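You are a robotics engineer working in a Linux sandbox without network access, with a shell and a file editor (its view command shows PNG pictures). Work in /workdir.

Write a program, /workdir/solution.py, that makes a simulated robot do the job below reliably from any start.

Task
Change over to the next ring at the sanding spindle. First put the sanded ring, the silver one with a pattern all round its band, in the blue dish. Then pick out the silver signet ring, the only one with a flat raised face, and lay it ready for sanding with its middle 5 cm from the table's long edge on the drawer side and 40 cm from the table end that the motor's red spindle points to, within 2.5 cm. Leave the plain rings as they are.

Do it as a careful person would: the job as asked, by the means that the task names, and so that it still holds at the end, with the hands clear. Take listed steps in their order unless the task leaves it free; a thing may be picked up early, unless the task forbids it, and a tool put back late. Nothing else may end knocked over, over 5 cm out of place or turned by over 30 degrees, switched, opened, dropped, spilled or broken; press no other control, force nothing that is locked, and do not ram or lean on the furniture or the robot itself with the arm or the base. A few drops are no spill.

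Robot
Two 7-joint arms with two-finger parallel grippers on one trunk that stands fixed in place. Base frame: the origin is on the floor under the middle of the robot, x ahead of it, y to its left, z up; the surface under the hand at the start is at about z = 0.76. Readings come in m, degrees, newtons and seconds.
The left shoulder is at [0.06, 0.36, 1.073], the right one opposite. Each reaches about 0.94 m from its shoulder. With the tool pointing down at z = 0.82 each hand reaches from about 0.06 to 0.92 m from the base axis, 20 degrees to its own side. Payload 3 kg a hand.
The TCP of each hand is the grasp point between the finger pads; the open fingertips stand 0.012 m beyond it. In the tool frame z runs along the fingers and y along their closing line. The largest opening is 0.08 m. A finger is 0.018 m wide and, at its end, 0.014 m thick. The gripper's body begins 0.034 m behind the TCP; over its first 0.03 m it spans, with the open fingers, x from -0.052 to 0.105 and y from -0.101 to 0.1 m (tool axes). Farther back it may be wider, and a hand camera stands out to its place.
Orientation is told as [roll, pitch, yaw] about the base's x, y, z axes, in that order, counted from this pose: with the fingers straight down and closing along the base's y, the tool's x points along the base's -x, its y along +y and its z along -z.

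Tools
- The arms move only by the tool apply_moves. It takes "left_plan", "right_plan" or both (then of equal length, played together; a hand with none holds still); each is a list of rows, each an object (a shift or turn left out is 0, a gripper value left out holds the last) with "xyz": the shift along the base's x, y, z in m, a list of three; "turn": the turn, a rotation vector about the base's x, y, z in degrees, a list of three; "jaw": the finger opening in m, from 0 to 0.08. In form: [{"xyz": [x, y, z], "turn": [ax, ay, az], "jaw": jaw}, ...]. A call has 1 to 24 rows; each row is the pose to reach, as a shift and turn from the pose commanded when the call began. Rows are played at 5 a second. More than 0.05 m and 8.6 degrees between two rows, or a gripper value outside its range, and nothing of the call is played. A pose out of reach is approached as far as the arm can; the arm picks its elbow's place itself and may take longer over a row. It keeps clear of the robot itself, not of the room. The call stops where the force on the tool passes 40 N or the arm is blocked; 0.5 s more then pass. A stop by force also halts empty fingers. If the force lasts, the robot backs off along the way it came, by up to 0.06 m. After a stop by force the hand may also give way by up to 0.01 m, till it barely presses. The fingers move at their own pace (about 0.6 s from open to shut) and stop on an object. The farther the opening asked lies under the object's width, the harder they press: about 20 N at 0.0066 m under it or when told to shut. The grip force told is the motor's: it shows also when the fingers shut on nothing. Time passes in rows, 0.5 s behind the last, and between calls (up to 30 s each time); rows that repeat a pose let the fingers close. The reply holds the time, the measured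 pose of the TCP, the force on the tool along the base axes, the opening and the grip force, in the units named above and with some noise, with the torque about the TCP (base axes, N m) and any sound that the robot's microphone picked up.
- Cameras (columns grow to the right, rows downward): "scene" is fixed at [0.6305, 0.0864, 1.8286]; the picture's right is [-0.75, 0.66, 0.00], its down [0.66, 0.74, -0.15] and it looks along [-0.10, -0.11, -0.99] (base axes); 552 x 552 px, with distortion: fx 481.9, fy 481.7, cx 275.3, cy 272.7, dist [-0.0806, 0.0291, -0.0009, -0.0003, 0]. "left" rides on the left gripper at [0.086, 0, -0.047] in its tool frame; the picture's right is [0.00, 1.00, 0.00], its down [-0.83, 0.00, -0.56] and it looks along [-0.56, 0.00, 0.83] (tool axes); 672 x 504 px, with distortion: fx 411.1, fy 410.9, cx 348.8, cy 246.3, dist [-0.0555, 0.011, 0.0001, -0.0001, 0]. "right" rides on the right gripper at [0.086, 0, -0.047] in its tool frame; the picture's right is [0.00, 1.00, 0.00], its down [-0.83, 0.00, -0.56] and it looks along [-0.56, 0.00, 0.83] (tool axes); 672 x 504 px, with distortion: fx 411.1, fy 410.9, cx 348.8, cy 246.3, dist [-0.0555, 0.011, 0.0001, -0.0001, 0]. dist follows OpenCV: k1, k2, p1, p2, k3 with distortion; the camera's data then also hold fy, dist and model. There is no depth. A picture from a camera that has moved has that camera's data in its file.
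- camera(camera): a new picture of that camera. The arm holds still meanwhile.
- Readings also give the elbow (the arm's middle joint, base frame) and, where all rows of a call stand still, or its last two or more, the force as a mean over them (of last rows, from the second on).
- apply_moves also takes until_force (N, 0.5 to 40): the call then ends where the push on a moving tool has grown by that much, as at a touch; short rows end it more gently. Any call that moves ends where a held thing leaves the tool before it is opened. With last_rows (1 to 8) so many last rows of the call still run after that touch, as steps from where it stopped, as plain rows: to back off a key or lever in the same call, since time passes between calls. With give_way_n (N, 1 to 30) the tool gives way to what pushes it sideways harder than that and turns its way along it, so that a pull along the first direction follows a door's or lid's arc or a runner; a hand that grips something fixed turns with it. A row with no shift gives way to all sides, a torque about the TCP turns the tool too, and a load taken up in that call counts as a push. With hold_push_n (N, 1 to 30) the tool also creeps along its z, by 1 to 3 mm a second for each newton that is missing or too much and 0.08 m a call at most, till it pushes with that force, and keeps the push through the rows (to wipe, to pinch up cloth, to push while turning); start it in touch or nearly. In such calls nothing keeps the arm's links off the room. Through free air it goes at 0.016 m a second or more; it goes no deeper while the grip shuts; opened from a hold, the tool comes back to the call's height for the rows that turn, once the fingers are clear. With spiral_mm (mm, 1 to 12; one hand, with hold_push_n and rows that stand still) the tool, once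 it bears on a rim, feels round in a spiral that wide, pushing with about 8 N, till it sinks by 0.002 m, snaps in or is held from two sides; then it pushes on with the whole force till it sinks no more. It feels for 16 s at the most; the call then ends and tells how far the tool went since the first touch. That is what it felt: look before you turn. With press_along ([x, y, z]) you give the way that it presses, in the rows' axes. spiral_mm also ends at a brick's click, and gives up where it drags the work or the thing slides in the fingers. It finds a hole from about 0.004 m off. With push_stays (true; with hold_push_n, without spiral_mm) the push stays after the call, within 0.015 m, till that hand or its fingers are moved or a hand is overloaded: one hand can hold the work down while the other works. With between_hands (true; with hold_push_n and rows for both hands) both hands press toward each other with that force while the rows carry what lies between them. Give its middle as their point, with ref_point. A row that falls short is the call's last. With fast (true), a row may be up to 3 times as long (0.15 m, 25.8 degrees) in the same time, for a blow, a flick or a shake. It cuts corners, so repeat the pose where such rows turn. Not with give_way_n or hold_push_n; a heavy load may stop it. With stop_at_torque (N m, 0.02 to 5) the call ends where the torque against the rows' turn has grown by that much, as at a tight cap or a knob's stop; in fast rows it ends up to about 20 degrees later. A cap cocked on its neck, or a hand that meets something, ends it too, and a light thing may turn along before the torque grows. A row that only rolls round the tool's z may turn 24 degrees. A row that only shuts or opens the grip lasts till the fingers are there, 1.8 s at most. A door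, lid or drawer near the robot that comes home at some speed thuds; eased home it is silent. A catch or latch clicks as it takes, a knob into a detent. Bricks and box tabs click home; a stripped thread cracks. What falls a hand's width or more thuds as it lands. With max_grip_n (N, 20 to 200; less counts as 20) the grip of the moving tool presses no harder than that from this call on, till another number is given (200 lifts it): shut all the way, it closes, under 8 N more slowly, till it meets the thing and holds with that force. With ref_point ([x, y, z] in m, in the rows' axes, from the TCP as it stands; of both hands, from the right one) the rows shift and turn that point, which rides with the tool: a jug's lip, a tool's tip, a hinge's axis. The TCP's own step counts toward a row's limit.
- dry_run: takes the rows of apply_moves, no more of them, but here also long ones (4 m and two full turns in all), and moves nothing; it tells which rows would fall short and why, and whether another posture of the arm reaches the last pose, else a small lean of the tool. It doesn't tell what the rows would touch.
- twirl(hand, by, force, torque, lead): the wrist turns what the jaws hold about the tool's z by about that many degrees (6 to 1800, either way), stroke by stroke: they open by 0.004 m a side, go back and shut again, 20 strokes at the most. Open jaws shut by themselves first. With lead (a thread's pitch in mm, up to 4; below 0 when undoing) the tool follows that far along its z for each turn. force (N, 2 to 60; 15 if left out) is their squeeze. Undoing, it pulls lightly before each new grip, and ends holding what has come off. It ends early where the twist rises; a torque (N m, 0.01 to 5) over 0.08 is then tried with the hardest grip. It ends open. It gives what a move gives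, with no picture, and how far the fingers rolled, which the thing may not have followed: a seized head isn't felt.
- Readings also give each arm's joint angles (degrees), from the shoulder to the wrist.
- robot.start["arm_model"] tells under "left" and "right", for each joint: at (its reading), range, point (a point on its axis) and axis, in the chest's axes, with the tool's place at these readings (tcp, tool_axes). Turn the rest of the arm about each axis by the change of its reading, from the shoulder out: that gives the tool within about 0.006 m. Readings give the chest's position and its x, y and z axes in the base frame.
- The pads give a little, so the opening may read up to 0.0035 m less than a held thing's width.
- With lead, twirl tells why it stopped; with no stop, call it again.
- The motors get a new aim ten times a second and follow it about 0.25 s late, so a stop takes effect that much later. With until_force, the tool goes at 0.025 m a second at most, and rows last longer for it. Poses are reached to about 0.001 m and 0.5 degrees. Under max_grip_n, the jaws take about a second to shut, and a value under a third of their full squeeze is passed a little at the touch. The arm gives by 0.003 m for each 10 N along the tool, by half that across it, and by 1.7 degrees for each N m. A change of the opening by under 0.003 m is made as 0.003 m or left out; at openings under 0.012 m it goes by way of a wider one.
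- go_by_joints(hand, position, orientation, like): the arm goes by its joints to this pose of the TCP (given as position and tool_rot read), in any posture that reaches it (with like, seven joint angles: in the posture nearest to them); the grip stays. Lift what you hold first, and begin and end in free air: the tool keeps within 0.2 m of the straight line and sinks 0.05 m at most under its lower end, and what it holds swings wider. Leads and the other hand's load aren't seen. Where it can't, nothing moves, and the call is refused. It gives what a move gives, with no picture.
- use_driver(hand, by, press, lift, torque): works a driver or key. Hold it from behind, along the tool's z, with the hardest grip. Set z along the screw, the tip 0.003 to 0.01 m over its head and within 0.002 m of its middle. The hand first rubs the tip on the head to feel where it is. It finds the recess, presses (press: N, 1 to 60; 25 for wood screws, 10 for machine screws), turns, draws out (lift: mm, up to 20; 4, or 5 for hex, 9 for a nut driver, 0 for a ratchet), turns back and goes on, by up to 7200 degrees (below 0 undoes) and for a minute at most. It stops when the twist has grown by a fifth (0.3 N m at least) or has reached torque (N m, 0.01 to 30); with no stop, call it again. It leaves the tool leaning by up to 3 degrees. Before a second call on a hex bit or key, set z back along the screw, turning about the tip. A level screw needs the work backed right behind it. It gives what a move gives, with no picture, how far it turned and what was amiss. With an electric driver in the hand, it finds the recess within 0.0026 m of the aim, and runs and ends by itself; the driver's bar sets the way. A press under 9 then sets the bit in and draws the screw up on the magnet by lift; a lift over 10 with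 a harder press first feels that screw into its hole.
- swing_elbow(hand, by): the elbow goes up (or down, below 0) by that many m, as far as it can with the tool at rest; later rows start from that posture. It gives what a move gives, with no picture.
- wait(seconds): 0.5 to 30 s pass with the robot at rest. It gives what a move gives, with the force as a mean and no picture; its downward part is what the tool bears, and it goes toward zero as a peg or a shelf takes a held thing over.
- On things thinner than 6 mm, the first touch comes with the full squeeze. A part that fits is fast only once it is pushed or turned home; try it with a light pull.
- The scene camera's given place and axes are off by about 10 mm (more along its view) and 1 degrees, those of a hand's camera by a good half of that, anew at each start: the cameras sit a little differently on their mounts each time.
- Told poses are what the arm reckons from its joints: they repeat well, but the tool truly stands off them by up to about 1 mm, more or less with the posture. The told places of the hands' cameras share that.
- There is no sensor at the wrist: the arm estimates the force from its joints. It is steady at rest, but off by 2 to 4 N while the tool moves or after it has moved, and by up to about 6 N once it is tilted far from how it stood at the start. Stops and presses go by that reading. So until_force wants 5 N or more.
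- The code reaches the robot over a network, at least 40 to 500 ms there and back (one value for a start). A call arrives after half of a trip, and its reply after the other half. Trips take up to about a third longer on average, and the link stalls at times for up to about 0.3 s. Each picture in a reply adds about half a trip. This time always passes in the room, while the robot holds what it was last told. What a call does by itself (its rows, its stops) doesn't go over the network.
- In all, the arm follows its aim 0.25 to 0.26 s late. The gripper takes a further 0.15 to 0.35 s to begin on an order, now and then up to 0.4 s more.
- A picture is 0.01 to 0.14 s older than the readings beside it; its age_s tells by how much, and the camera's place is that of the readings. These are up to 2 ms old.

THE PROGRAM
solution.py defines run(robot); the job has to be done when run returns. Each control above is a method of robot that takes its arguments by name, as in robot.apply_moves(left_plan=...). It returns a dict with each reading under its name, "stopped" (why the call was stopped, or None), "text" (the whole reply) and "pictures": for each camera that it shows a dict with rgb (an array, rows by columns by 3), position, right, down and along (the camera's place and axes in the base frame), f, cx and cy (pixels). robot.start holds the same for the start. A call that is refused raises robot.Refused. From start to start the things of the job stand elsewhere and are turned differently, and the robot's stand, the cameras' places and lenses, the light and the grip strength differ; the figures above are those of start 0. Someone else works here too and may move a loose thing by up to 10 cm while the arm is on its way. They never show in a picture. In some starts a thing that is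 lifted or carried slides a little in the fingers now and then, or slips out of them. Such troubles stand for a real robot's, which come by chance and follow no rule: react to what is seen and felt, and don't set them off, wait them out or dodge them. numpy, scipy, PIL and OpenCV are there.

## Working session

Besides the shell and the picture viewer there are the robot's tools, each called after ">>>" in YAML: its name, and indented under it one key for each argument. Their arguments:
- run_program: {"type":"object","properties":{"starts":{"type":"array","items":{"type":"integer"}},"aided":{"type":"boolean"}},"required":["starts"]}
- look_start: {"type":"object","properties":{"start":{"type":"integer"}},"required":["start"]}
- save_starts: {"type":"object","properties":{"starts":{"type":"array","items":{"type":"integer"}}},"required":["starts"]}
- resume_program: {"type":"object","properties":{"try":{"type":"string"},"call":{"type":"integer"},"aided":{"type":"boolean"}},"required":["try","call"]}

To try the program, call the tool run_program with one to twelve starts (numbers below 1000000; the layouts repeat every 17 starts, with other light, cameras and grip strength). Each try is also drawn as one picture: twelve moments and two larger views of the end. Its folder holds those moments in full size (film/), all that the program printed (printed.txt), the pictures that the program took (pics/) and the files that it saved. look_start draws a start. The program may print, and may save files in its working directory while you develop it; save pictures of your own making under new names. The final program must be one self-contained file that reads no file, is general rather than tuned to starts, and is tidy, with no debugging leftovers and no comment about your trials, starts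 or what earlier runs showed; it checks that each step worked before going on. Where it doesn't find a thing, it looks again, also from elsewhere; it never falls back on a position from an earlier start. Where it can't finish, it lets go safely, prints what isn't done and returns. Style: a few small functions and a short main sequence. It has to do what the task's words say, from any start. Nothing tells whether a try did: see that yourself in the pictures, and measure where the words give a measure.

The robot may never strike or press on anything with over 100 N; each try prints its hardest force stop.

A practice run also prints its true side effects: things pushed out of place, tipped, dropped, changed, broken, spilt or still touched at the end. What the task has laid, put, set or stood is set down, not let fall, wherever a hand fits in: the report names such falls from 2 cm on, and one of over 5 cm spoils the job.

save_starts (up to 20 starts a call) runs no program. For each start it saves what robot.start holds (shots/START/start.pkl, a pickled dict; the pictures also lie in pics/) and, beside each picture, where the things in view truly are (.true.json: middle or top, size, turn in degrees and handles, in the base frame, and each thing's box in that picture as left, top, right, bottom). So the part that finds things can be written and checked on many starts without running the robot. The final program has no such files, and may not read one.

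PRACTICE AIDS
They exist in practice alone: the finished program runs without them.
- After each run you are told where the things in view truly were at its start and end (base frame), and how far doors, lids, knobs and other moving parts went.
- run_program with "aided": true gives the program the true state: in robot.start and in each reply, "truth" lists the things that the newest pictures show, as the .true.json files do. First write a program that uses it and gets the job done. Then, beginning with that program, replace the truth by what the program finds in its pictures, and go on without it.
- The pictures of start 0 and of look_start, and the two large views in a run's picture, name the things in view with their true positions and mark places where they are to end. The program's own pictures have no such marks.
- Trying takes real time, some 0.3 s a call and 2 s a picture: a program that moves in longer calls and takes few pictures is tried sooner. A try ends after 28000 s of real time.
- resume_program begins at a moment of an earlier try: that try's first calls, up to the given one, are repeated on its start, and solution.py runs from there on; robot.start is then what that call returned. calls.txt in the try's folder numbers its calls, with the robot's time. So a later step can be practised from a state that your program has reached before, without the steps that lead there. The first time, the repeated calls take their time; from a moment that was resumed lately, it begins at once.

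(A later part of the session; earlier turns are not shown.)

```bash
cd /workdir; mkdir -p viz; cat > lib0.py <<'E'
import pickle,json,numpy as np,cv2
def load(s):
    d=pickle.load(open(f'shots/{s}/start.pkl','rb'))
    T={}
    for c in ('scene','left','right'):
        T[c]=json.load(open(f'shots/{s}/pics/000_{c}.true.json'))['things']
    return d,T
def save(p,rgb): cv2.imwrite(p,np.ascontiguousarray(rgb[...,::-1]))
E
python3 - <<'E'
from lib0 import *
ims=[]
for s in range(17):
    d,T=load(s)
    print('---',s,d['left_position'],d['right_position'],d['left_tool_rot'],d['right_tool_rot'],d['chest position'],d['pictures']['scene']['position'], d['pictures']['scene']['rgb'].shape,d['pictures']['left']['rgb'].shape,d['pictures']['left']['f'])
    for t in T['scene']:
        if any(k in t['name'] for k in('ring','spindle','before','dust')):
            print('   ',t['name'],t.get('centre',t.get('top')),t.get('size'),t.get('yaw'),t.get('tilt'),t.get('foot_top_z'),t.get('axis',''))
    im=d['pictures']['scene']['rgb'].copy()
    im=cv2.resize(im,(552,552))
    cv2.putText(im,str(s),(5,30),0,1,(255,255,0),2)
    ims.append(im)
ims.append(np.zeros_like(ims[0]))
for k in range(3):
    save(f'viz/scenes{k}.png',np.vstack([np.hstack(ims[6*k:6*k+3]),np.hstack(ims[6*k+3:6*k+6])]))
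E
```

```text
--- 0 [0.5198, 0.2856, 1.0572] [0.5756, -0.1921, 1.0407] [0.0, 0.0, 0.0] [0.0, 0.0, 0.0] [-0.0, -0.0001, 1.073] [0.6305 0.0864 1.8286] (552, 552, 3) (504, 672, 3) 411.1
    large patterned polished silver ring [0.502, 0.209, 0.767] [0.024, 0.024, 0.014] 131.0 0 [0.761, 0.774] 
    dish for sanded rings [0.819, -0.163, 0.769] [0.125, 0.1, 0.018] -35.0 0 [0.76, 0.778] 
    mid-size cast silver signet ring [0.747, -0.001, 0.769] [0.023, 0.022, 0.012] -140.0 6 [0.762, 0.776] 
    newspaper before the tray [0.44, 0.2, 0.762] [0.17, 0.048] -90.0 None None 
    sanding spindle [0.511, 0.368, 0.845] None None None None [0.0, -1.0, 0.0]
    dust tray [0.579, 0.329, 0.783] [0.163, 0.207, 0.045] -87.0 0 [0.761, 0.806] 
    small narrow plain cast silver ring [0.452, 0.292, 0.764] [0.021, 0.021, 0.007] -90.0 0 [0.761, 0.768] 
    small narrow plain cast silver ring [0.553, 0.196, 0.765] [0.021, 0.021, 0.008] -90.0 0 [0.761, 0.769] 
--- 1 [0.4984, 0.2244, 1.0165] [0.571, -0.2591, 1.0511] [-0.1, 0.0, 0.0] [0.0, 0.0, 0.0] [0.0, -0.0002, 1.0729] [ 0.4994 -0.4491  2.1056] (552, 552, 3) (504, 672, 3) 411.1
    large patterned polished silver ring [0.406, 0.153, 0.767] [0.024, 0.024, 0.014] 5.0 0 [0.761, 0.774] 
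    dish for sanded rings [0.68, -0.268, 0.769] [0.125, 0.1, 0.018] -174.0 0 [0.76, 0.778] 
    mid-size cast silver signet ring [0.647, -0.051, 0.769] [0.023, 0.022, 0.012] -140.0 6 [0.762, 0.776] 
    newspaper before the tray [0.34, 0.15, 0.762] [0.17, 0.048] -90.0 None None 
    sanding spindle [0.411, 0.318, 0.845] None None None None [0.0, -1.0, 0.0]
    dust tray [0.479, 0.279, 0.783] [0.163, 0.207, 0.045] -87.0 0 [0.761, 0.806] 
    small narrow plain cast silver ring [0.453, 0.146, 0.765] [0.021, 0.021, 0.008] -90.0 0 [0.761, 0.769] 
    mid-size wide plain polished silver ring [0.405, 0.109, 0.772] [0.022, 0.022, 0.011] -167.0 49 [0.759, 0.786] 
    small narrow plain cast silver ring [0.352, 0.242, 0.764] [0.021, 0.021, 0.007] -90.0 0 [0.761, 0.768] 
    mid-size wide plain cast silver ring [0.432, 0.087, 0.765] [0.023, 0.023, 0.01] -90.0 0 [0.761, 0.77] 
    mid-size wide plain polished silver ring [0.406, 0.097, 0.766] [0.022, 0.022, 0.011] 147.0 0 [0.761, 0.772] 
--- 2 [0.6061, 0.2158, 1.0428] [0.4997, -0.2393, 1.0104] [0.0, 0.0, 0.0] [0.0, 0.0, 0.0] [0.0, 0.0, 1.073] [ 0.2922 -0.0949  1.8054] (552, 552, 3) (504, 672, 3) 411.1
    large patterned polished silver ring [0.47, 0.1, 0.767] [0.024, 0.024, 0.014] -90.0 0 [0.761, 0.774] 
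    dish for sanded rings [0.75, -0.256, 0.769] [0.125, 0.1, 0.018] -77.0 0 [0.76, 0.778] 
    mid-size cast silver signet ring [0.697, -0.101, 0.769] [0.023, 0.022, 0.012] -140.0 6 [0.762, 0.776] 
    newspaper before the tray [0.39, 0.1, 0.762] [0.17, 0.048] -90.0 None None 
    sanding spindle [0.461, 0.268, 0.845] None None None None [0.0, -1.0, 0.0]
    dust tray [0.529, 0.229, 0.783] [0.163, 0.207, 0.045] -87.0 0 [0.761, 0.806] 
    small narrow plain cast silver ring [0.503, 0.096, 0.765] [0.021, 0.021, 0.008] -90.0 0 [0.761, 0.769] 
    large wide plain cast silver ring [0.702, -0.133, 0.769] [0.023, 0.023, 0.01] -73.0 0 [0.764, 0.774] 
    small narrow plain cast silver ring [0.402, 0.192, 0.764] [0.021, 0.021, 0.007] -90.0 0 [0.761, 0.768] 
--- 3 [0.5507, 0.1793, 1.0727] [0.4881, -0.208, 1.076] [0.0, 0.0, 0.1] [0.0, 0.0, -0.1] [0.0002, -0.0001, 1.0729] [ 0.5996 -0.2372  1.7887] (552, 552, 3) (504, 672, 3) 411.1
    large patterned polished silver ring [0.449, 0.163, 0.767] [0.024, 0.024, 0.014] -71.0 0 [0.761, 0.774] 
    dish for sanded rings [0.744, -0.238, 0.769] [0.125, 0.1, 0.018] -5.0 0 [0.76, 0.778] 
    mid-size cast silver signet ring [0.697, -0.051, 0.769] [0.023, 0.022, 0.012] -140.0 6 [0.762, 0.776] 
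    newspaper before the tray [0.39, 0.15, 0.762] [0.17, 0.048] -90.0 None None 
    sanding spindle [0.461, 0.318, 0.845] None None None None [0.0, -1.0, 0.0]
    small narrow plain cast silver ring [0.503, 0.146, 0.765] [0.021, 0.021, 0.008] -90.0 0 [0.761, 0.769] 
    dust tray [0.529, 0.279, 0.783] [0.163, 0.207, 0.045] -87.0 0 [0.761, 0.806] 
    mid-size wide plain polished silver ring [0.455, 0.109, 0.772] [0.022, 0.022, 0.011] -167.0 49 [0.759, 0.786] 
    mid-size wide plain cast silver ring [0.482, 0.087, 0.765] [0.023, 0.023, 0.01] -90.0 0 [0.761, 0.77] 
    mid-size wide plain polished silver ring [0.456, 0.097, 0.766] [0.022, 0.022, 0.011] 147.0 0 [0.761, 0.772] 
--- 4 [0.5606, 0.1619, 0.9991] [0.4446, -0.281, 0.9988] [0.0, 0.0, 0.0] [0.0, 0.0, 0.0] [-0.0, -0.0001, 1.0729] [ 0.4544 -0.2769  2.1509] (552, 552, 3) (504, 672, 3) 411.1
    large patterned polished silver ring [0.47, 0.1, 0.767] [0.024, 0.024, 0.014] -90.0 0 [0.761, 0.774] 
    dish for sanded rings [0.737, -0.253, 0.769] [0.125, 0.1, 0.018] 151.0 0 [0.76, 0.778] 
    mid-size cast silver signet ring [0.697, -0.101, 0.769] [0.023, 0.022, 0.012] -140.0 6 [0.762, 0.776] 
    newspaper before the tray [0.39, 0.1, 0.762] [0.17, 0.048] -90.0 None None 
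    sanding spindle [0.461, 0.268, 0.845] None None None None [0.0, -1.0, 0.0]
    dust tray [0.529, 0.229, 0.783] [0.163, 0.207, 0.045] -87.0 0 [0.761, 0.806] 
    small narrow plain cast silver ring [0.503, 0.096, 0.765] [0.021, 0.021, 0.008] -90.0 0 [0.761, 0.769] 
    mid-size wide plain polished silver ring [0.455, 0.057, 0.772] [0.022, 0.022, 0.011] -168.0 47 [0.759, 0.786] 
    mid-size wide plain cast silver ring [0.482, 0.037, 0.765] [0.023, 0.023, 0.01] -90.0 0 [0.761, 0.77] 
--- 5 [0.622, 0.2076, 1.0741] [0.6163, -0.283, 0.9989] [0.0, 0.0, 0.0] [0.0, 0.0, 0.0] [0.0, 0.0001, 1.0731] [ 0.5925 -0.0498  1.8144] (552, 552, 3) (504, 672, 3) 411.1
    large patterned polished silver ring [0.524, 0.134, 0.767] [0.024, 0.024, 0.014] 5.0 0 [0.761, 0.774] 
    dish for sanded rings [0.716, -0.237, 0.769] [0.125, 0.1, 0.018] 178.0 0 [0.76, 0.778] 
    mid-size cast silver signet ring [0.647, -0.051, 0.769] [0.023, 0.022, 0.012] -140.0 6 [0.762, 0.776] 
    newspaper before the tray [0.34, 0.15, 0.762] [0.17, 0.048] -90.0 None None 
    large wide plain cast silver ring [0.652, -0.083, 0.769] [0.023, 0.023, 0.01] -73.0 0 [0.764, 0.774] 
    sanding spindle [0.411, 0.318, 0.845] None None None None [0.0, -1.0, 0.0]
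    dust tray [0.479, 0.279, 0.783] [0.163, 0.207, 0.045] -87.0 0 [0.761, 0.806] 
    small narrow plain cast silver ring [0.646, -0.018, 0.768] [0.021, 0.021, 0.008] 153.0 0 [0.764, 0.772] 
    small narrow plain cast silver ring [0.453, 0.146, 0.765] [0.021, 0.021, 0.008] -90.0 0 [0.761, 0.769] 
    mid-size wide plain cast silver ring [0.432, 0.087, 0.765] [0.023, 0.023, 0.01] -90.0 0 [0.761, 0.77] 
--- 6 [0.5986, 0.1575, 1.0622] [0.5548, -0.3759, 1.0443] [0.0, 0.0, 0.0] [0.0, 0.1, -0.1] [-0.0001, -0.0001, 1.073] [ 0.577  -0.2698  1.7758] (552, 552, 3) (504, 672, 3) 411.1
    large patterned polished silver ring [0.476, 0.113, 0.767] [0.024, 0.024, 0.014] 16.0 0 [0.761, 0.774] 
    dish for sanded rings [0.69, -0.294, 0.769] [0.125, 0.1, 0.018] 79.0 0 [0.76, 0.778] 
    mid-size cast silver signet ring [0.697, -0.101, 0.769] [0.023, 0.022, 0.012] -140.0 6 [0.762, 0.776] 
    newspaper before the tray [0.39, 0.1, 0.762] [0.17, 0.048] -90.0 None None 
    sanding spindle [0.461, 0.268, 0.845] None None None None [0.0, -1.0, 0.0]
    dust tray [0.529, 0.229, 0.783] [0.163, 0.207, 0.045] -87.0 0 [0.761, 0.806] 
    small narrow plain cast silver ring [0.503, 0.096, 0.765] [0.021, 0.021, 0.008] -90.0 0 [0.761, 0.769] 
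    mid-size wide plain polished silver ring [0.455, 0.059, 0.772] [0.022, 0.022, 0.011] -167.0 49 [0.759, 0.786] 
    mid-size wide plain cast silver ring [0.482, 0.037, 0.765] [0.023, 0.023, 0.01] -90.0 0 [0.761, 0.77] 
    mid-size wide plain polished silver ring [0.456, 0.047, 0.766] [0.022, 0.022, 0.011] 147.0 0 [0.761, 0.772] 
--- 7 [0.5975, 0.1976, 1.0143] [0.5486, -0.2692, 1.0209] [0.0, 0.0, 0.0] [0.0, 0.1, 0.0] [-0.0, -0.0, 1.073] [ 0.2124 -0.0544  1.7682] (552, 552, 3) (504, 672, 3) 411.1
    large patterned polished silver ring [0.471, 0.161, 0.767] [0.024, 0.024, 0.014] -47.0 0 [0.761, 0.774] 
    dish for sanded rings [0.693, -0.209, 0.769] [0.125, 0.1, 0.018] 61.0 0 [0.76, 0.778] 
    mid-size cast silver signet ring [0.697, -0.051, 0.769] [0.023, 0.022, 0.012] -140.0 6 [0.762, 0.776] 
    newspaper before the tray [0.39, 0.15, 0.762] [0.17, 0.048] -90.0 None None 
    sanding spindle [0.461, 0.318, 0.845] None None None None [0.0, -1.0, 0.0]
    dust tray [0.529, 0.279, 0.783] [0.163, 0.207, 0.045] -87.0 0 [0.761, 0.806] 
    small narrow plain cast silver ring [0.503, 0.146, 0.765] [0.021, 0.021, 0.008] -90.0 0 [0.761, 0.769] 
    mid-size wide plain polished silver ring [0.455, 0.109, 0.772] [0.022, 0.022, 0.011] -167.0 49 [0.759, 0.786] 
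    mid-size wide plain cast silver ring [0.482, 0.087, 0.765] [0.023, 0.023, 0.01] -90.0 0 [0.761, 0.77] 
--- 8 [0.6029, 0.3407, 1.0435] [0.5359, -0.1814, 1.0433] [0.0, 0.0, 0.0] [0.0, 0.0, 0.1] [-0.0, 0.0, 1.0732] [ 0.5348 -0.1289  1.82  ] (552, 552, 3) (504, 672, 3) 411.1
    large patterned polished silver ring [0.385, 0.2, 0.767] [0.024, 0.024, 0.014] 44.0 0 [0.761, 0.774] 
    dish for sanded rings [0.7, -0.185, 0.769] [0.125, 0.1, 0.018] -169.0 0 [0.76, 0.778] 
    mid-size cast silver signet ring [0.647, -0.001, 0.769] [0.023, 0.022, 0.012] -140.0 6 [0.762, 0.776] 
    newspaper before the tray [0.34, 0.2, 0.762] [0.17, 0.048] -90.0 None None 
    sanding spindle [0.411, 0.368, 0.845] None None None None [0.0, -1.0, 0.0]
    dust tray [0.479, 0.329, 0.783] [0.163, 0.207, 0.045] -87.0 0 [0.761, 0.806] 
    large wide plain cast silver ring [0.652, -0.033, 0.769] [0.023, 0.023, 0.01] -73.0 0 [0.764, 0.774] 
    small narrow plain cast silver ring [0.453, 0.196, 0.765] [0.021, 0.021, 0.008] -90.0 0 [0.761, 0.769] 
    small narrow plain cast silver ring [0.646, 0.032, 0.768] [0.021, 0.021, 0.008] 153.0 0 [0.764, 0.772] 
    small narrow plain cast silver ring [0.352, 0.292, 0.764] [0.021, 0.021, 0.007] -90.0 0 [0.761, 0.768] 
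--- 9 [0.499, 0.1551, 1.0339] [0.5881, -0.2835, 1.095] [0.0, 0.0, 0.0] [0.0, 0.0, 0.0] [0.0001, -0.0002, 1.073] [ 0.269  -0.0418  1.7941] (552, 552, 3) (504, 672, 3) 411.1
    large patterned polished silver ring [0.607, 0.074, 0.767] [0.024, 0.024, 0.014] -42.0 0 [0.761, 0.774] 
    dish for sanded rings [0.817, -0.283, 0.769] [0.125, 0.1, 0.018] -40.0 0 [0.76, 0.778] 
    mid-size cast silver signet ring [0.747, -0.101, 0.769] [0.023, 0.022, 0.012] -140.0 6 [0.762, 0.776] 
    newspaper before the tray [0.44, 0.1, 0.762] [0.17, 0.048] -90.0 None None 
    sanding spindle [0.511, 0.268, 0.845] None None None None [0.0, -1.0, 0.0]
    small narrow plain cast silver ring [0.452, 0.192, 0.764] [0.021, 0.021, 0.007] -90.0 0 [0.761, 0.768] 
    mid-size wide plain polished silver ring [0.505, 0.059, 0.772] [0.022, 0.022, 0.011] -167.0 50 [0.759, 0.786] 
    small narrow plain cast silver ring [0.553, 0.096, 0.765] [0.021, 0.021, 0.008] -90.0 0 [0.761, 0.769] 
    dust tray [0.579, 0.229, 0.783] [0.163, 0.207, 0.045] -87.0 0 [0.761, 0.806] 
    mid-size wide plain polished silver ring [0.506, 0.047, 0.766] [0.022, 0.022, 0.011] 147.0 0 [0.761, 0.772] 
    mid-size wide plain cast silver ring [0.532, 0.037, 0.765] [0.023, 0.023, 0.01] -90.0 0 [0.761, 0.77] 
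--- 10 [0.663, 0.1763, 1.0964] [0.6277, -0.2845, 1.0802] [-0.1, 0.0, 0.0] [0.0, 0.0, 0.0] [0.0, 0.0001, 1.0729] [ 0.6169 -0.1414  1.8087] (552, 552, 3) (504, 672, 3) 411.1
    large patterned polished silver ring [0.51, 0.129, 0.767] [0.024, 0.024, 0.014] -117.0 0 [0.761, 0.774] 
    dish for sanded rings [0.707, -0.257, 0.769] [0.125, 0.1, 0.018] 98.0 0 [0.76, 0.778] 
    mid-size cast silver signet ring [0.647, -0.051, 0.769] [0.023, 0.022, 0.012] -140.0 6 [0.762, 0.776] 
    newspaper before the tray [0.34, 0.15, 0.762] [0.17, 0.048] -90.0 None None 
    large wide plain cast silver ring [0.652, -0.083, 0.769] [0.023, 0.023, 0.01] -73.0 0 [0.764, 0.774] 
    small narrow plain cast silver ring [0.646, -0.018, 0.768] [0.021, 0.021, 0.008] 153.0 0 [0.764, 0.772] 
    sanding spindle [0.411, 0.318, 0.845] None None None None [0.0, -1.0, 0.0]
    dust tray [0.479, 0.279, 0.783] [0.163, 0.207, 0.045] -87.0 0 [0.761, 0.806] 
    small narrow plain cast silver ring [0.453, 0.146, 0.765] [0.021, 0.021, 0.008] -90.0 0 [0.761, 0.769] 
    mid-size wide plain cast silver ring [0.432, 0.087, 0.765] [0.023, 0.023, 0.01] -90.0 0 [0.761, 0.77] 
    mid-size wide plain polished silver ring [0.405, 0.109, 0.772] [0.022, 0.022, 0.011] -167.0 49 [0.759, 0.786] 
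--- 11 [0.5083, 0.2525, 1.0845] [0.5882, -0.2612, 1.014] [0.0, 0.1, 0.0] [0.0, 0.0, 0.0] [-0.0001, -0.0, 1.073] [0.2429 0.1505 1.7904] (552, 552, 3) (504, 672, 3) 411.1
    large patterned polished silver ring [0.42, 0.15, 0.767] [0.024, 0.024, 0.014] -90.0 0 [0.761, 0.774] 
    dish for sanded rings [0.669, -0.235, 0.769] [0.125, 0.1, 0.018] -124.0 0 [0.76, 0.778] 
    mid-size cast silver signet ring [0.647, -0.051, 0.769] [0.023, 0.022, 0.012] -140.0 6 [0.762, 0.776] 
    newspaper before the tray [0.34, 0.15, 0.762] [0.17, 0.048] -90.0 None None 
    sanding spindle [0.411, 0.318, 0.845] None None None None [0.0, -1.0, 0.0]
    large wide plain cast silver ring [0.652, -0.083, 0.769] [0.023, 0.023, 0.01] -73.0 0 [0.764, 0.774] 
    dust tray [0.479, 0.279, 0.783] [0.163, 0.207, 0.045] -87.0 0 [0.761, 0.806] 
    small narrow plain cast silver ring [0.453, 0.146, 0.765] [0.021, 0.021, 0.008] -90.0 0 [0.761, 0.769] 
--- 12 [0.5469, 0.2559, 1.0889] [0.5955, -0.1856, 1.0866] [0.1, -0.1, -0.1] [0.0, 0.0, 0.0] [-0.0, 0.0001, 1.0728] [ 0.6147 -0.2566  2.149 ] (552, 552, 3) (504, 672, 3) 411.1
    large patterned polished silver ring [0.52, 0.2, 0.767] [0.024, 0.024, 0.014] -90.0 0 [0.761, 0.774] 
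    dish for sanded rings [0.813, -0.182, 0.769] [0.125, 0.1, 0.018] 74.0 0 [0.76, 0.778] 
    mid-size cast silver signet ring [0.747, -0.001, 0.769] [0.023, 0.022, 0.012] -140.0 6 [0.762, 0.776] 
    newspaper before the tray [0.44, 0.2, 0.762] [0.17, 0.048] -90.0 None None 
    sanding spindle [0.511, 0.368, 0.845] None None None None [0.0, -1.0, 0.0]
    dust tray [0.579, 0.329, 0.783] [0.163, 0.207, 0.045] -87.0 0 [0.761, 0.806] 
    small narrow plain cast silver ring [0.553, 0.196, 0.765] [0.021, 0.021, 0.008] -90.0 0 [0.761, 0.769] 
    mid-size wide plain polished silver ring [0.505, 0.157, 0.772] [0.022, 0.022, 0.011] -168.0 47 [0.759, 0.786] 
    small narrow plain cast silver ring [0.452, 0.292, 0.764] [0.021, 0.021, 0.007] -90.0 0 [0.761, 0.768] 
    mid-size wide plain polished silver ring [0.506, 0.143, 0.766] [0.022, 0.022, 0.011] 148.0 0 [0.761, 0.772] 
--- 13 [0.5844, 0.348, 1.0296] [0.5108, -0.2179, 1.0085] [0.0, 0.0, 0.0] [0.0, 0.0, 0.0] [-0.0001, -0.0002, 1.0729] [0.0856 0.0695 1.7732] (552, 552, 3) (504, 672, 3) 411.1
    large patterned polished silver ring [0.42, 0.2, 0.767] [0.024, 0.024, 0.014] -90.0 0 [0.761, 0.774] 
    dish for sanded rings [0.721, -0.165, 0.769] [0.125, 0.1, 0.018] 16.0 0 [0.76, 0.778] 
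    mid-size cast silver signet ring [0.647, -0.001, 0.769] [0.023, 0.022, 0.012] -140.0 6 [0.762, 0.776] 
    newspaper before the tray [0.34, 0.2, 0.762] [0.17, 0.048] -90.0 None None 
    sanding spindle [0.411, 0.368, 0.845] None None None None [0.0, -1.0, 0.0]
    dust tray [0.479, 0.329, 0.783] [0.163, 0.207, 0.045] -87.0 0 [0.761, 0.806] 
    small narrow plain cast silver ring [0.453, 0.196, 0.765] [0.021, 0.021, 0.008] -90.0 0 [0.761, 0.769] 
    large wide plain cast silver ring [0.652, -0.033, 0.769] [0.023, 0.023, 0.01] -73.0 0 [0.764, 0.774] 
    small narrow plain cast silver ring [0.352, 0.292, 0.764] [0.021, 0.021, 0.007] -90.0 0 [0.761, 0.768] 
--- 14 [0.5138, 0.2252, 1.0549] [0.5215, -0.2158, 1.0762] [0.0, 0.0, 0.0] [0.1, 0.1, -0.1] [0.0001, 0.0002, 1.073] [ 0.5852 -0.362   2.0975] (552, 552, 3) (504, 672, 3) 411.1
    large patterned polished silver ring [0.47, 0.2, 0.767] [0.024, 0.024, 0.014] -90.0 0 [0.761, 0.774] 
    dish for sanded rings [0.698, -0.197, 0.769] [0.125, 0.1, 0.018] 165.0 0 [0.76, 0.778] 
    mid-size cast silver signet ring [0.697, -0.001, 0.769] [0.023, 0.022, 0.012] -140.0 6 [0.762, 0.776] 
    newspaper before the tray [0.39, 0.2, 0.762] [0.17, 0.048] -90.0 None None 
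    sanding spindle [0.461, 0.368, 0.845] None None None None [0.0, -1.0, 0.0]
    small narrow plain cast silver ring [0.503, 0.196, 0.765] [0.021, 0.021, 0.008] -90.0 0 [0.761, 0.769] 
    mid-size wide plain polished silver ring [0.455, 0.157, 0.772] [0.022, 0.022, 0.011] -168.0 47 [0.759, 0.786] 
    dust tray [0.529, 0.329, 0.783] [0.163, 0.207, 0.045] -87.0 0 [0.761, 0.806] 
    mid-size wide plain cast silver ring [0.482, 0.137, 0.765] [0.023, 0.023, 0.01] -90.0 0 [0.761, 0.77] 
    mid-size wide plain polished silver ring [0.456, 0.143, 0.766] [0.022, 0.022, 0.011] 148.0 0 [0.761, 0.772] 
--- 15 [0.5686, 0.2769, 1.0784] [0.5213, -0.179, 1.0464] [0.0, 0.0, 0.0] [0.0, 0.0, 0.0] [0.0, 0.0, 1.0729] [0.5328 0.0106 1.831 ] (552, 552, 3) (504, 672, 3) 411.1
    large patterned polished silver ring [0.524, 0.147, 0.767] [0.024, 0.024, 0.014] -162.0 0 [0.761, 0.774] 
    dish for sanded rings [0.677, -0.23, 0.769] [0.125, 0.1, 0.018] 48.0 0 [0.76, 0.778] 
    mid-size cast silver signet ring [0.647, -0.051, 0.769] [0.023, 0.022, 0.012] -140.0 6 [0.762, 0.776] 
    newspaper before the tray [0.34, 0.15, 0.762] [0.17, 0.048] -90.0 None None 
    sanding spindle [0.411, 0.318, 0.845] None None None None [0.0, -1.0, 0.0]
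    dust tray [0.479, 0.279, 0.783] [0.163, 0.207, 0.045] -87.0 0 [0.761, 0.806] 
    large wide plain cast silver ring [0.652, -0.083, 0.769] [0.023, 0.023, 0.01] -73.0 0 [0.764, 0.774] 
    small narrow plain cast silver ring [0.646, -0.018, 0.768] [0.021, 0.021, 0.008] 153.0 0 [0.764, 0.772] 
    small narrow plain cast silver ring [0.453, 0.146, 0.765] [0.021, 0.021, 0.008] -90.0 0 [0.761, 0.769] 
--- 16 [0.5556, 0.1975, 1.0364] [0.492, -0.2545, 1.0105] [0.0, 0.0, 0.0] [0.0, 0.0, 0.0] [-0.0001, 0.0, 1.0729] [0.8002 0.0493 1.7457] (552, 552, 3) (504, 672, 3) 411.1
    large patterned polished silver ring [0.47, 0.1, 0.767] [0.024, 0.024, 0.014] -90.0 0 [0.761, 0.774] 
    dish for sanded rings [0.735, -0.251, 0.769] [0.125, 0.1, 0.018] -170.0 0 [0.76, 0.778] 
    mid-size cast silver signet ring [0.697, -0.101, 0.769] [0.023, 0.022, 0.012] -140.0 6 [0.762, 0.776] 
    newspaper before the tray [0.39, 0.1, 0.762] [0.17, 0.048] -90.0 None None 
    sanding spindle [0.461, 0.268, 0.845] None None None None [0.0, -1.0, 0.0]
    dust tray [0.529, 0.229, 0.783] [0.163, 0.207, 0.045] -87.0 0 [0.761, 0.806] 
    small narrow plain cast silver ring [0.503, 0.096, 0.765] [0.021, 0.021, 0.008] -90.0 0 [0.761, 0.769] 
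    mid-size wide plain polished silver ring [0.455, 0.057, 0.772] [0.022, 0.022, 0.011] -168.0 47 [0.759, 0.786] 
```

View /workdir/viz/scenes0.png

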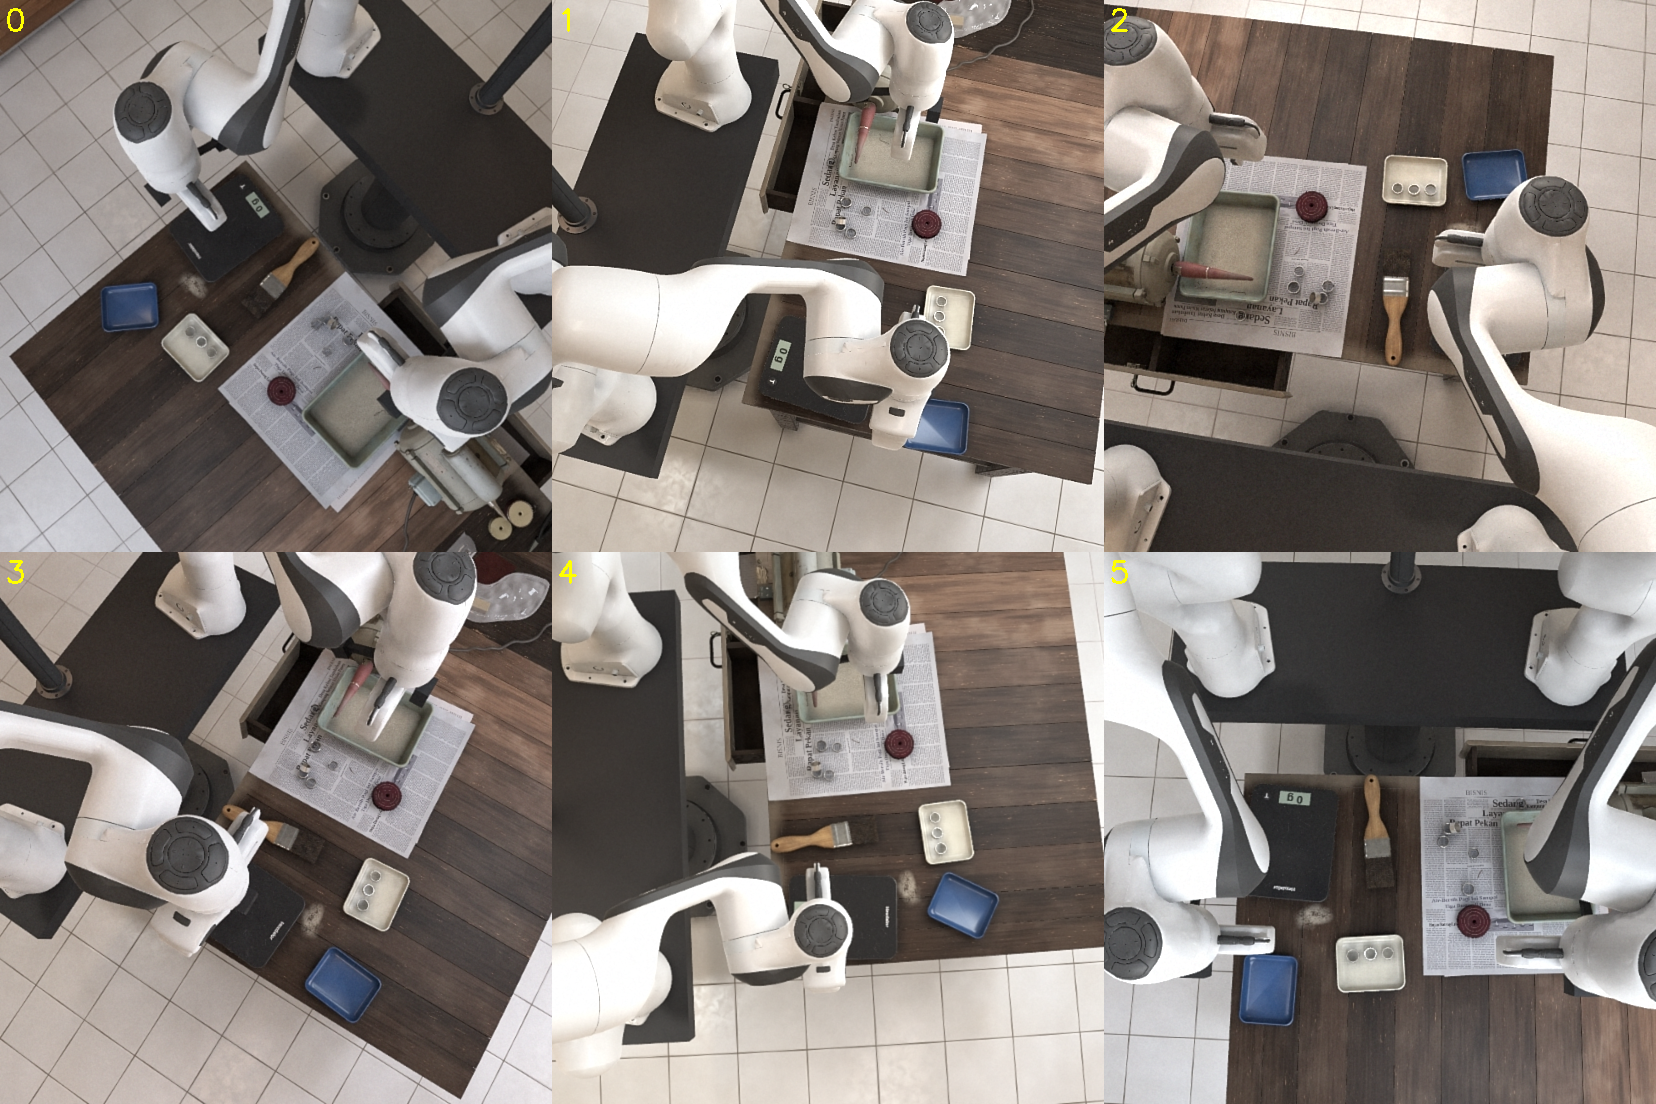

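View /workdir/viz/scenes1.png

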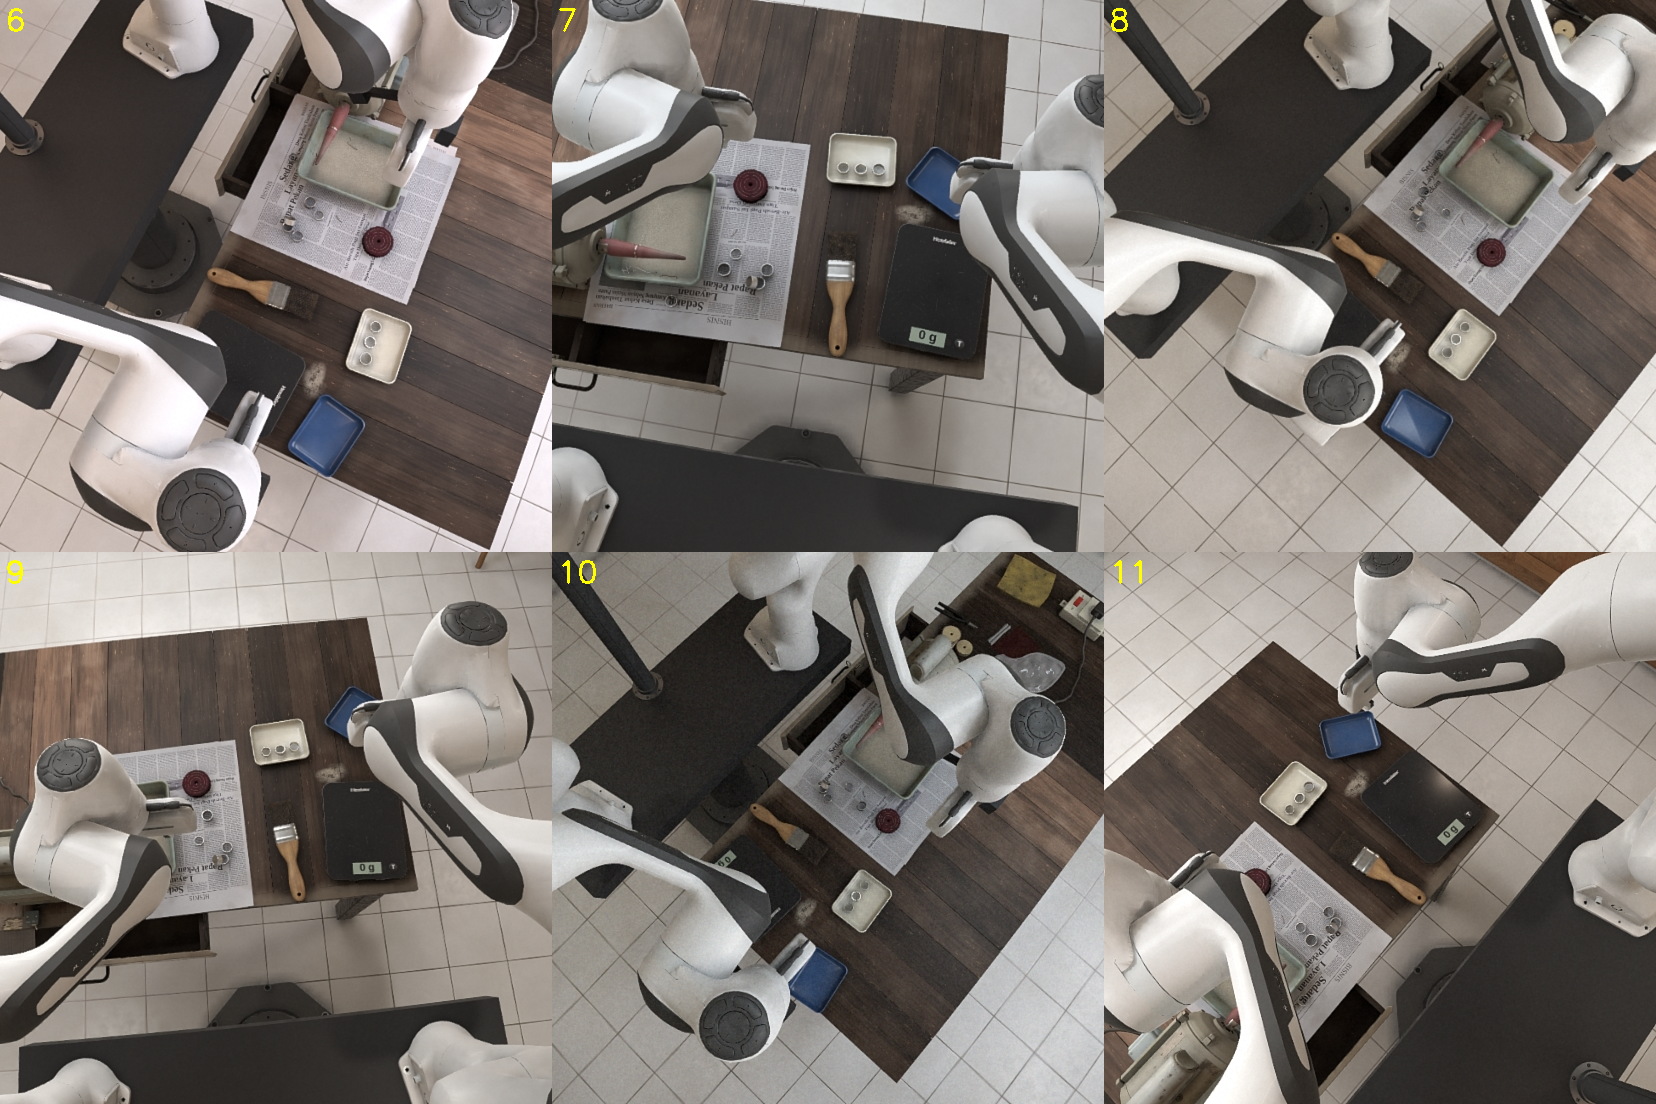

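View /workdir/viz/scenes2.png

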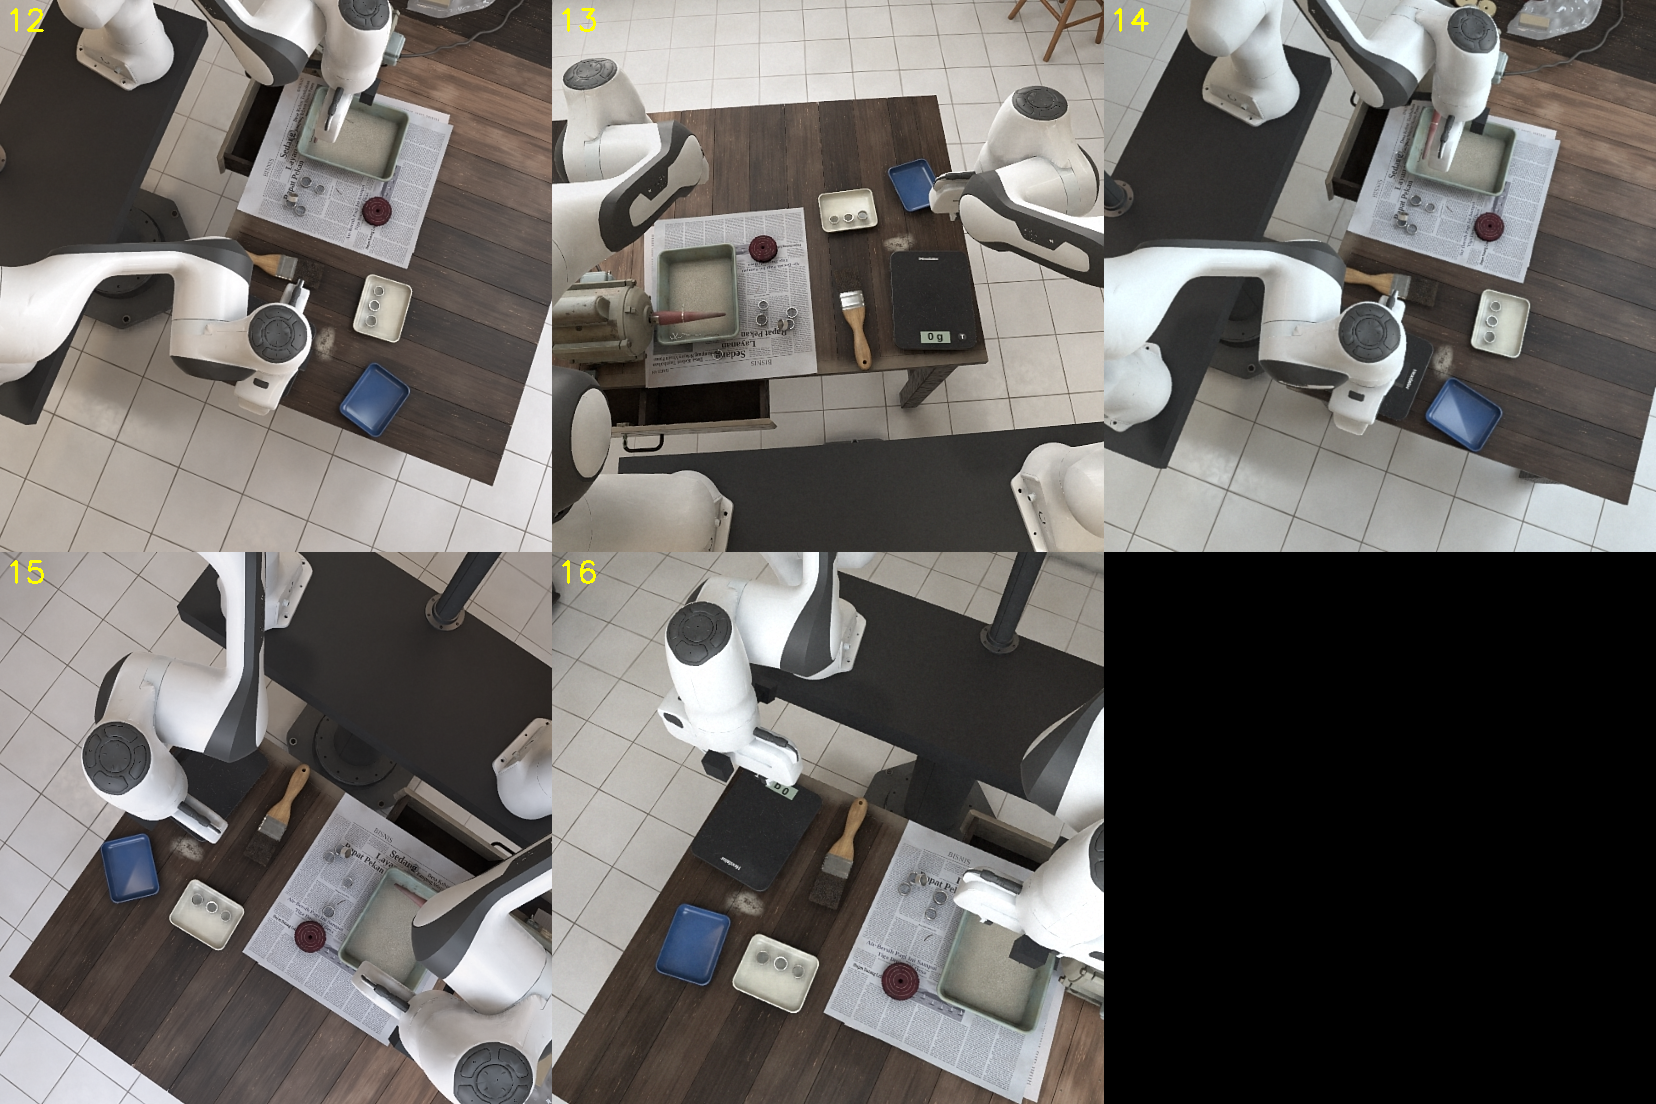

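```bash
cd /workdir; python3 - <<'E'
from lib0 import *
for cam in ('left','right'):
    ims=[]
    for s in (1,2,4,6,9,13):
        d,T=load(s)
        im=d['pictures'][cam]['rgb'].copy()
        cv2.putText(im,str(s),(5,30),0,1,(255,255,0),2)
        ims.append(im)
    save(f'viz/{cam}.png',np.vstack([np.hstack(ims[:3]),np.hstack(ims[3:])]))
names={}
for s in range(17):
    d,T=load(s)
    for c in T:
        for t in T[c]:
            names.setdefault(t['name'],t)
    print(s,{c:(p['f'],p['cx'],p['cy'],p['dist'][:2]) for c,p in d['pictures'].items()})
for n,t in names.items(): print(t)
E
```

```text
0 {'scene': (481.9, 275.3, 272.7, array([-0.0806,  0.0291])), 'right': (411.1, 348.8, 246.3, array([-0.0555,  0.011 ])), 'left': (411.1, 348.8, 246.3, array([-0.0555,  0.011 ]))}
1 {'scene': (675.5, 275.3, 272.7, array([-0.0806,  0.0291])), 'right': (411.1, 348.8, 246.3, array([-0.0555,  0.011 ])), 'left': (411.1, 348.8, 246.3, array([-0.0555,  0.011 ]))}
2 {'scene': (560.1, 275.3, 272.7, array([-0.0806,  0.0291])), 'right': (411.1, 348.8, 246.3, array([-0.0555,  0.011 ])), 'left': (411.1, 348.8, 246.3, array([-0.0555,  0.011 ]))}
3 {'scene': (498.5, 275.3, 272.7, array([-0.0806,  0.0291])), 'right': (411.1, 348.8, 246.3, array([-0.0555,  0.011 ])), 'left': (411.1, 348.8, 246.3, array([-0.0555,  0.011 ]))}
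4 {'scene': (675.5, 275.3, 272.7, array([-0.0806,  0.0291])), 'right': (411.1, 348.8, 246.3, array([-0.0555,  0.011 ])), 'left': (411.1, 348.8, 246.3, array([-0.0555,  0.011 ]))}
5 {'scene': (538.9, 275.3, 272.7, array([-0.0806,  0.0291])), 'right': (411.1, 348.8, 246.3, array([-0.0555,  0.011 ])), 'left': (411.1, 348.8, 246.3, array([-0.0555,  0.011 ]))}
6 {'scene': (510.9, 275.3, 272.7, array([-0.0806,  0.0291])), 'right': (411.1, 348.8, 246.3, array([-0.0555,  0.011 ])), 'left': (411.1, 348.8, 246.3, array([-0.0555,  0.011 ]))}
7 {'scene': (591.0, 275.3, 272.7, array([-0.0806,  0.0291])), 'right': (411.1, 348.8, 246.3, array([-0.0555,  0.011 ])), 'left': (411.1, 348.8, 246.3, array([-0.0555,  0.011 ]))}
8 {'scene': (493.5, 275.3, 272.7, array([-0.0806,  0.0291])), 'right': (411.1, 348.8, 246.3, array([-0.0555,  0.011 ])), 'left': (411.1, 348.8, 246.3, array([-0.0555,  0.011 ]))}
9 {'scene': (491.6, 275.3, 272.7, array([-0.0806,  0.0291])), 'right': (411.1, 348.8, 246.3, array([-0.0555,  0.011 ])), 'left': (411.1, 348.8, 246.3, array([-0.0555,  0.011 ]))}
10 {'scene': (429.0, 275.3, 272.7, array([-0.0806,  0.0291])), 'right': (411.1, 348.8, 246.3, array([-0.0555,  0.011 ])), 'left': (411.1, 348.8, 246.3, array([-0.0555,  0.011 ]))}
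11 {'scene': (508.2, 275.3, 272.7, array([-0.0806,  0.0291])), 'right': (411.1, 348.8, 246.3, array([-0.0555,  0.011 ])), 'left': (411.1, 348.8, 246.3, array([-0.0555,  0.011 ]))}
12 {'scene': (675.5, 275.3, 272.7, array([-0.0806,  0.0291])), 'right': (411.1, 348.8, 246.3, array([-0.0555,  0.011 ])), 'left': (411.1, 348.8, 246.3, array([-0.0555,  0.011 ]))}
13 {'scene': (513.9, 275.3, 272.7, array([-0.0806,  0.0291])), 'right': (411.1, 348.8, 246.3, array([-0.0555,  0.011 ])), 'left': (411.1, 348.8, 246.3, array([-0.0555,  0.011 ]))}
14 {'scene': (675.5, 275.3, 272.7, array([-0.0806,  0.0291])), 'right': (411.1, 348.8, 246.3, array([-0.0555,  0.011 ])), 'left': (411.1, 348.8, 246.3, array([-0.0555,  0.011 ]))}
15 {'scene': (527.2, 275.3, 272.7, array([-0.0806,  0.0291])), 'right': (411.1, 348.8, 246.3, array([-0.0555,  0.011 ])), 'left': (411.1, 348.8, 246.3, array([-0.0555,  0.011 ]))}
16 {'scene': (557.4, 275.3, 272.7, array([-0.0806,  0.0291])), 'right': (411.1, 348.8, 246.3, array([-0.0555,  0.011 ])), 'left': (411.1, 348.8, 246.3, array([-0.0555,  0.011 ]))}
{'name': 'large patterned polished silver ring', 'centre': [0.502, 0.209, 0.767], 'size': [0.024, 0.024, 0.014], 'yaw': 131.0, 'tilt': 0, 'foot_top_z': [0.761, 0.774], 'box': [342, 335, 354, 346]}
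{'name': 'dish for sanded rings', 'centre': [0.819, -0.163, 0.769], 'size': [0.125, 0.1, 0.018], 'yaw': -35.0, 'tilt': 0, 'foot_top_z': [0.76, 0.778], 'box': [101, 282, 158, 332]}
{'name': 'mid-size cast silver signet ring', 'centre': [0.747, -0.001, 0.769], 'size': [0.023, 0.022, 0.012], 'yaw': -140.0, 'tilt': 6, 'foot_top_z': [0.762, 0.776], 'box': [196, 336, 207, 347]}
{'name': 'newspaper before the tray', 'top': [0.44, 0.2, 0.762], 'size': [0.17, 0.048], 'yaw': -90.0}
{'name': 'sanding spindle', 'centre': [0.511, 0.368, 0.845], 'moves': 'turns', 'axis': [0.0, -1.0, 0.0], 'pivot': [0.511, 0.447, 0.845], 'now': 0.0, 'shut_open': [0.0, 360.0], 'box': [366, 360, 511, 524]}
{'name': 'kitchen scale', 'centre': [0.54, -0.16, 0.769], 'size': [0.17, 0.22, 0.018], 'yaw': -94.0, 'tilt': 0, 'foot_top_z': [0.76, 0.778], 'box': [169, 174, 285, 283]}
{'name': 'kitchen scale tare button', 'centre': [0.45, -0.209, 0.779], 'handles': [[0.45, -0.209, 0.781]], 'moves': 'slides', 'axis': [0.0, 0.0, -1.0], 'now': -0.0, 'shut_open': [0.0, 0.002], 'box': [239, 183, 247, 190]}
{'name': 'dust tray', 'centre': [0.579, 0.329, 0.783], 'size': [0.163, 0.207, 0.045], 'yaw': -87.0, 'tilt': 0, 'foot_top_z': [0.761, 0.806], 'box': [301, 350, 409, 470]}
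{'name': 'brown wire scrap', 'centre': [0.495, 0.307, 0.765], 'size': [0.033, 0.006, 0.002], 'yaw': -90.0, 'tilt': 0, 'foot_top_z': [0.764, 0.766]}
{'name': 'wire scrap', 'centre': [0.5, 0.348, 0.765], 'size': [0.042, 0.009, 0.002], 'yaw': -90.0, 'tilt': 0, 'foot_top_z': [0.764, 0.766]}
{'name': 'small narrow plain cast silver ring', 'centre': [0.452, 0.292, 0.764], 'size': [0.021, 0.021, 0.007], 'yaw': -90.0, 'tilt': 0, 'foot_top_z': [0.761, 0.768]}
{'name': 'upper newspaper sheet', 'centre': [0.59, 0.268, 0.761], 'corners': [[0.787, 0.1, 0.764], [0.778, 0.445, 0.766], [0.393, 0.435, 0.761], [0.402, 0.091, 0.765]], 'top_z': 0.766, 'own_corners': [[0.393, 0.435, 0.761], [0.402, 0.091, 0.765], [0.787, 0.1, 0.764], [0.778, 0.445, 0.766]], 'lies_open': 1.0, 'box': [218, 272, 424, 509]}
{'name': 'lower newspaper sheet', 'centre': [0.592, 0.29, 0.76], 'corners': [[0.788, 0.139, 0.761], [0.764, 0.468, 0.761], [0.395, 0.441, 0.76], [0.42, 0.112, 0.76]], 'top_z': 0.761, 'own_corners': [[0.395, 0.441, 0.76], [0.42, 0.112, 0.76], [0.788, 0.139, 0.761], [0.764, 0.468, 0.761]], 'lies_open': 1.0, 'box': [230, 402, 401, 512]}
{'name': 'red polishing mop', 'centre': [0.585, 0.144, 0.769], 'size': [0.061, 0.061, 0.016], 'yaw': -90.0, 'tilt': 0, 'foot_top_z': [0.761, 0.777], 'box': [360, 209, 390, 239]}
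{'name': 'mid-size wide plain polished silver ring', 'centre': [0.405, 0.109, 0.772], 'size': [0.022, 0.022, 0.011], 'yaw': -167.0, 'tilt': 49, 'foot_top_z': [0.759, 0.786], 'box': [284, 216, 295, 224]}
{'name': 'mid-size wide plain cast silver ring', 'centre': [0.432, 0.087, 0.765], 'size': [0.023, 0.023, 0.01], 'yaw': -90.0, 'tilt': 0, 'foot_top_z': [0.761, 0.77], 'box': [294, 228, 305, 239]}
{'name': 'paint brush', 'centre': [0.465, -0.095, 0.768], 'size': [0.22, 0.051, 0.017], 'yaw': 6.0, 'tilt': 0, 'foot_top_z': [0.76, 0.777], 'handles': [[0.401, -0.102, 0.768]], 'box': [278, 247, 307, 365]}
{'name': 'large wide plain cast silver ring', 'centre': [0.702, -0.133, 0.769], 'size': [0.023, 0.023, 0.01], 'yaw': -73.0, 'tilt': 0, 'foot_top_z': [0.764, 0.774], 'box': [320, 183, 332, 196]}
{'name': 'casting dish', 'centre': [0.665, -0.05, 0.769], 'size': [0.125, 0.1, 0.018], 'yaw': -86.0, 'tilt': 0, 'foot_top_z': [0.76, 0.778], 'box': [232, 383, 302, 440]}
```

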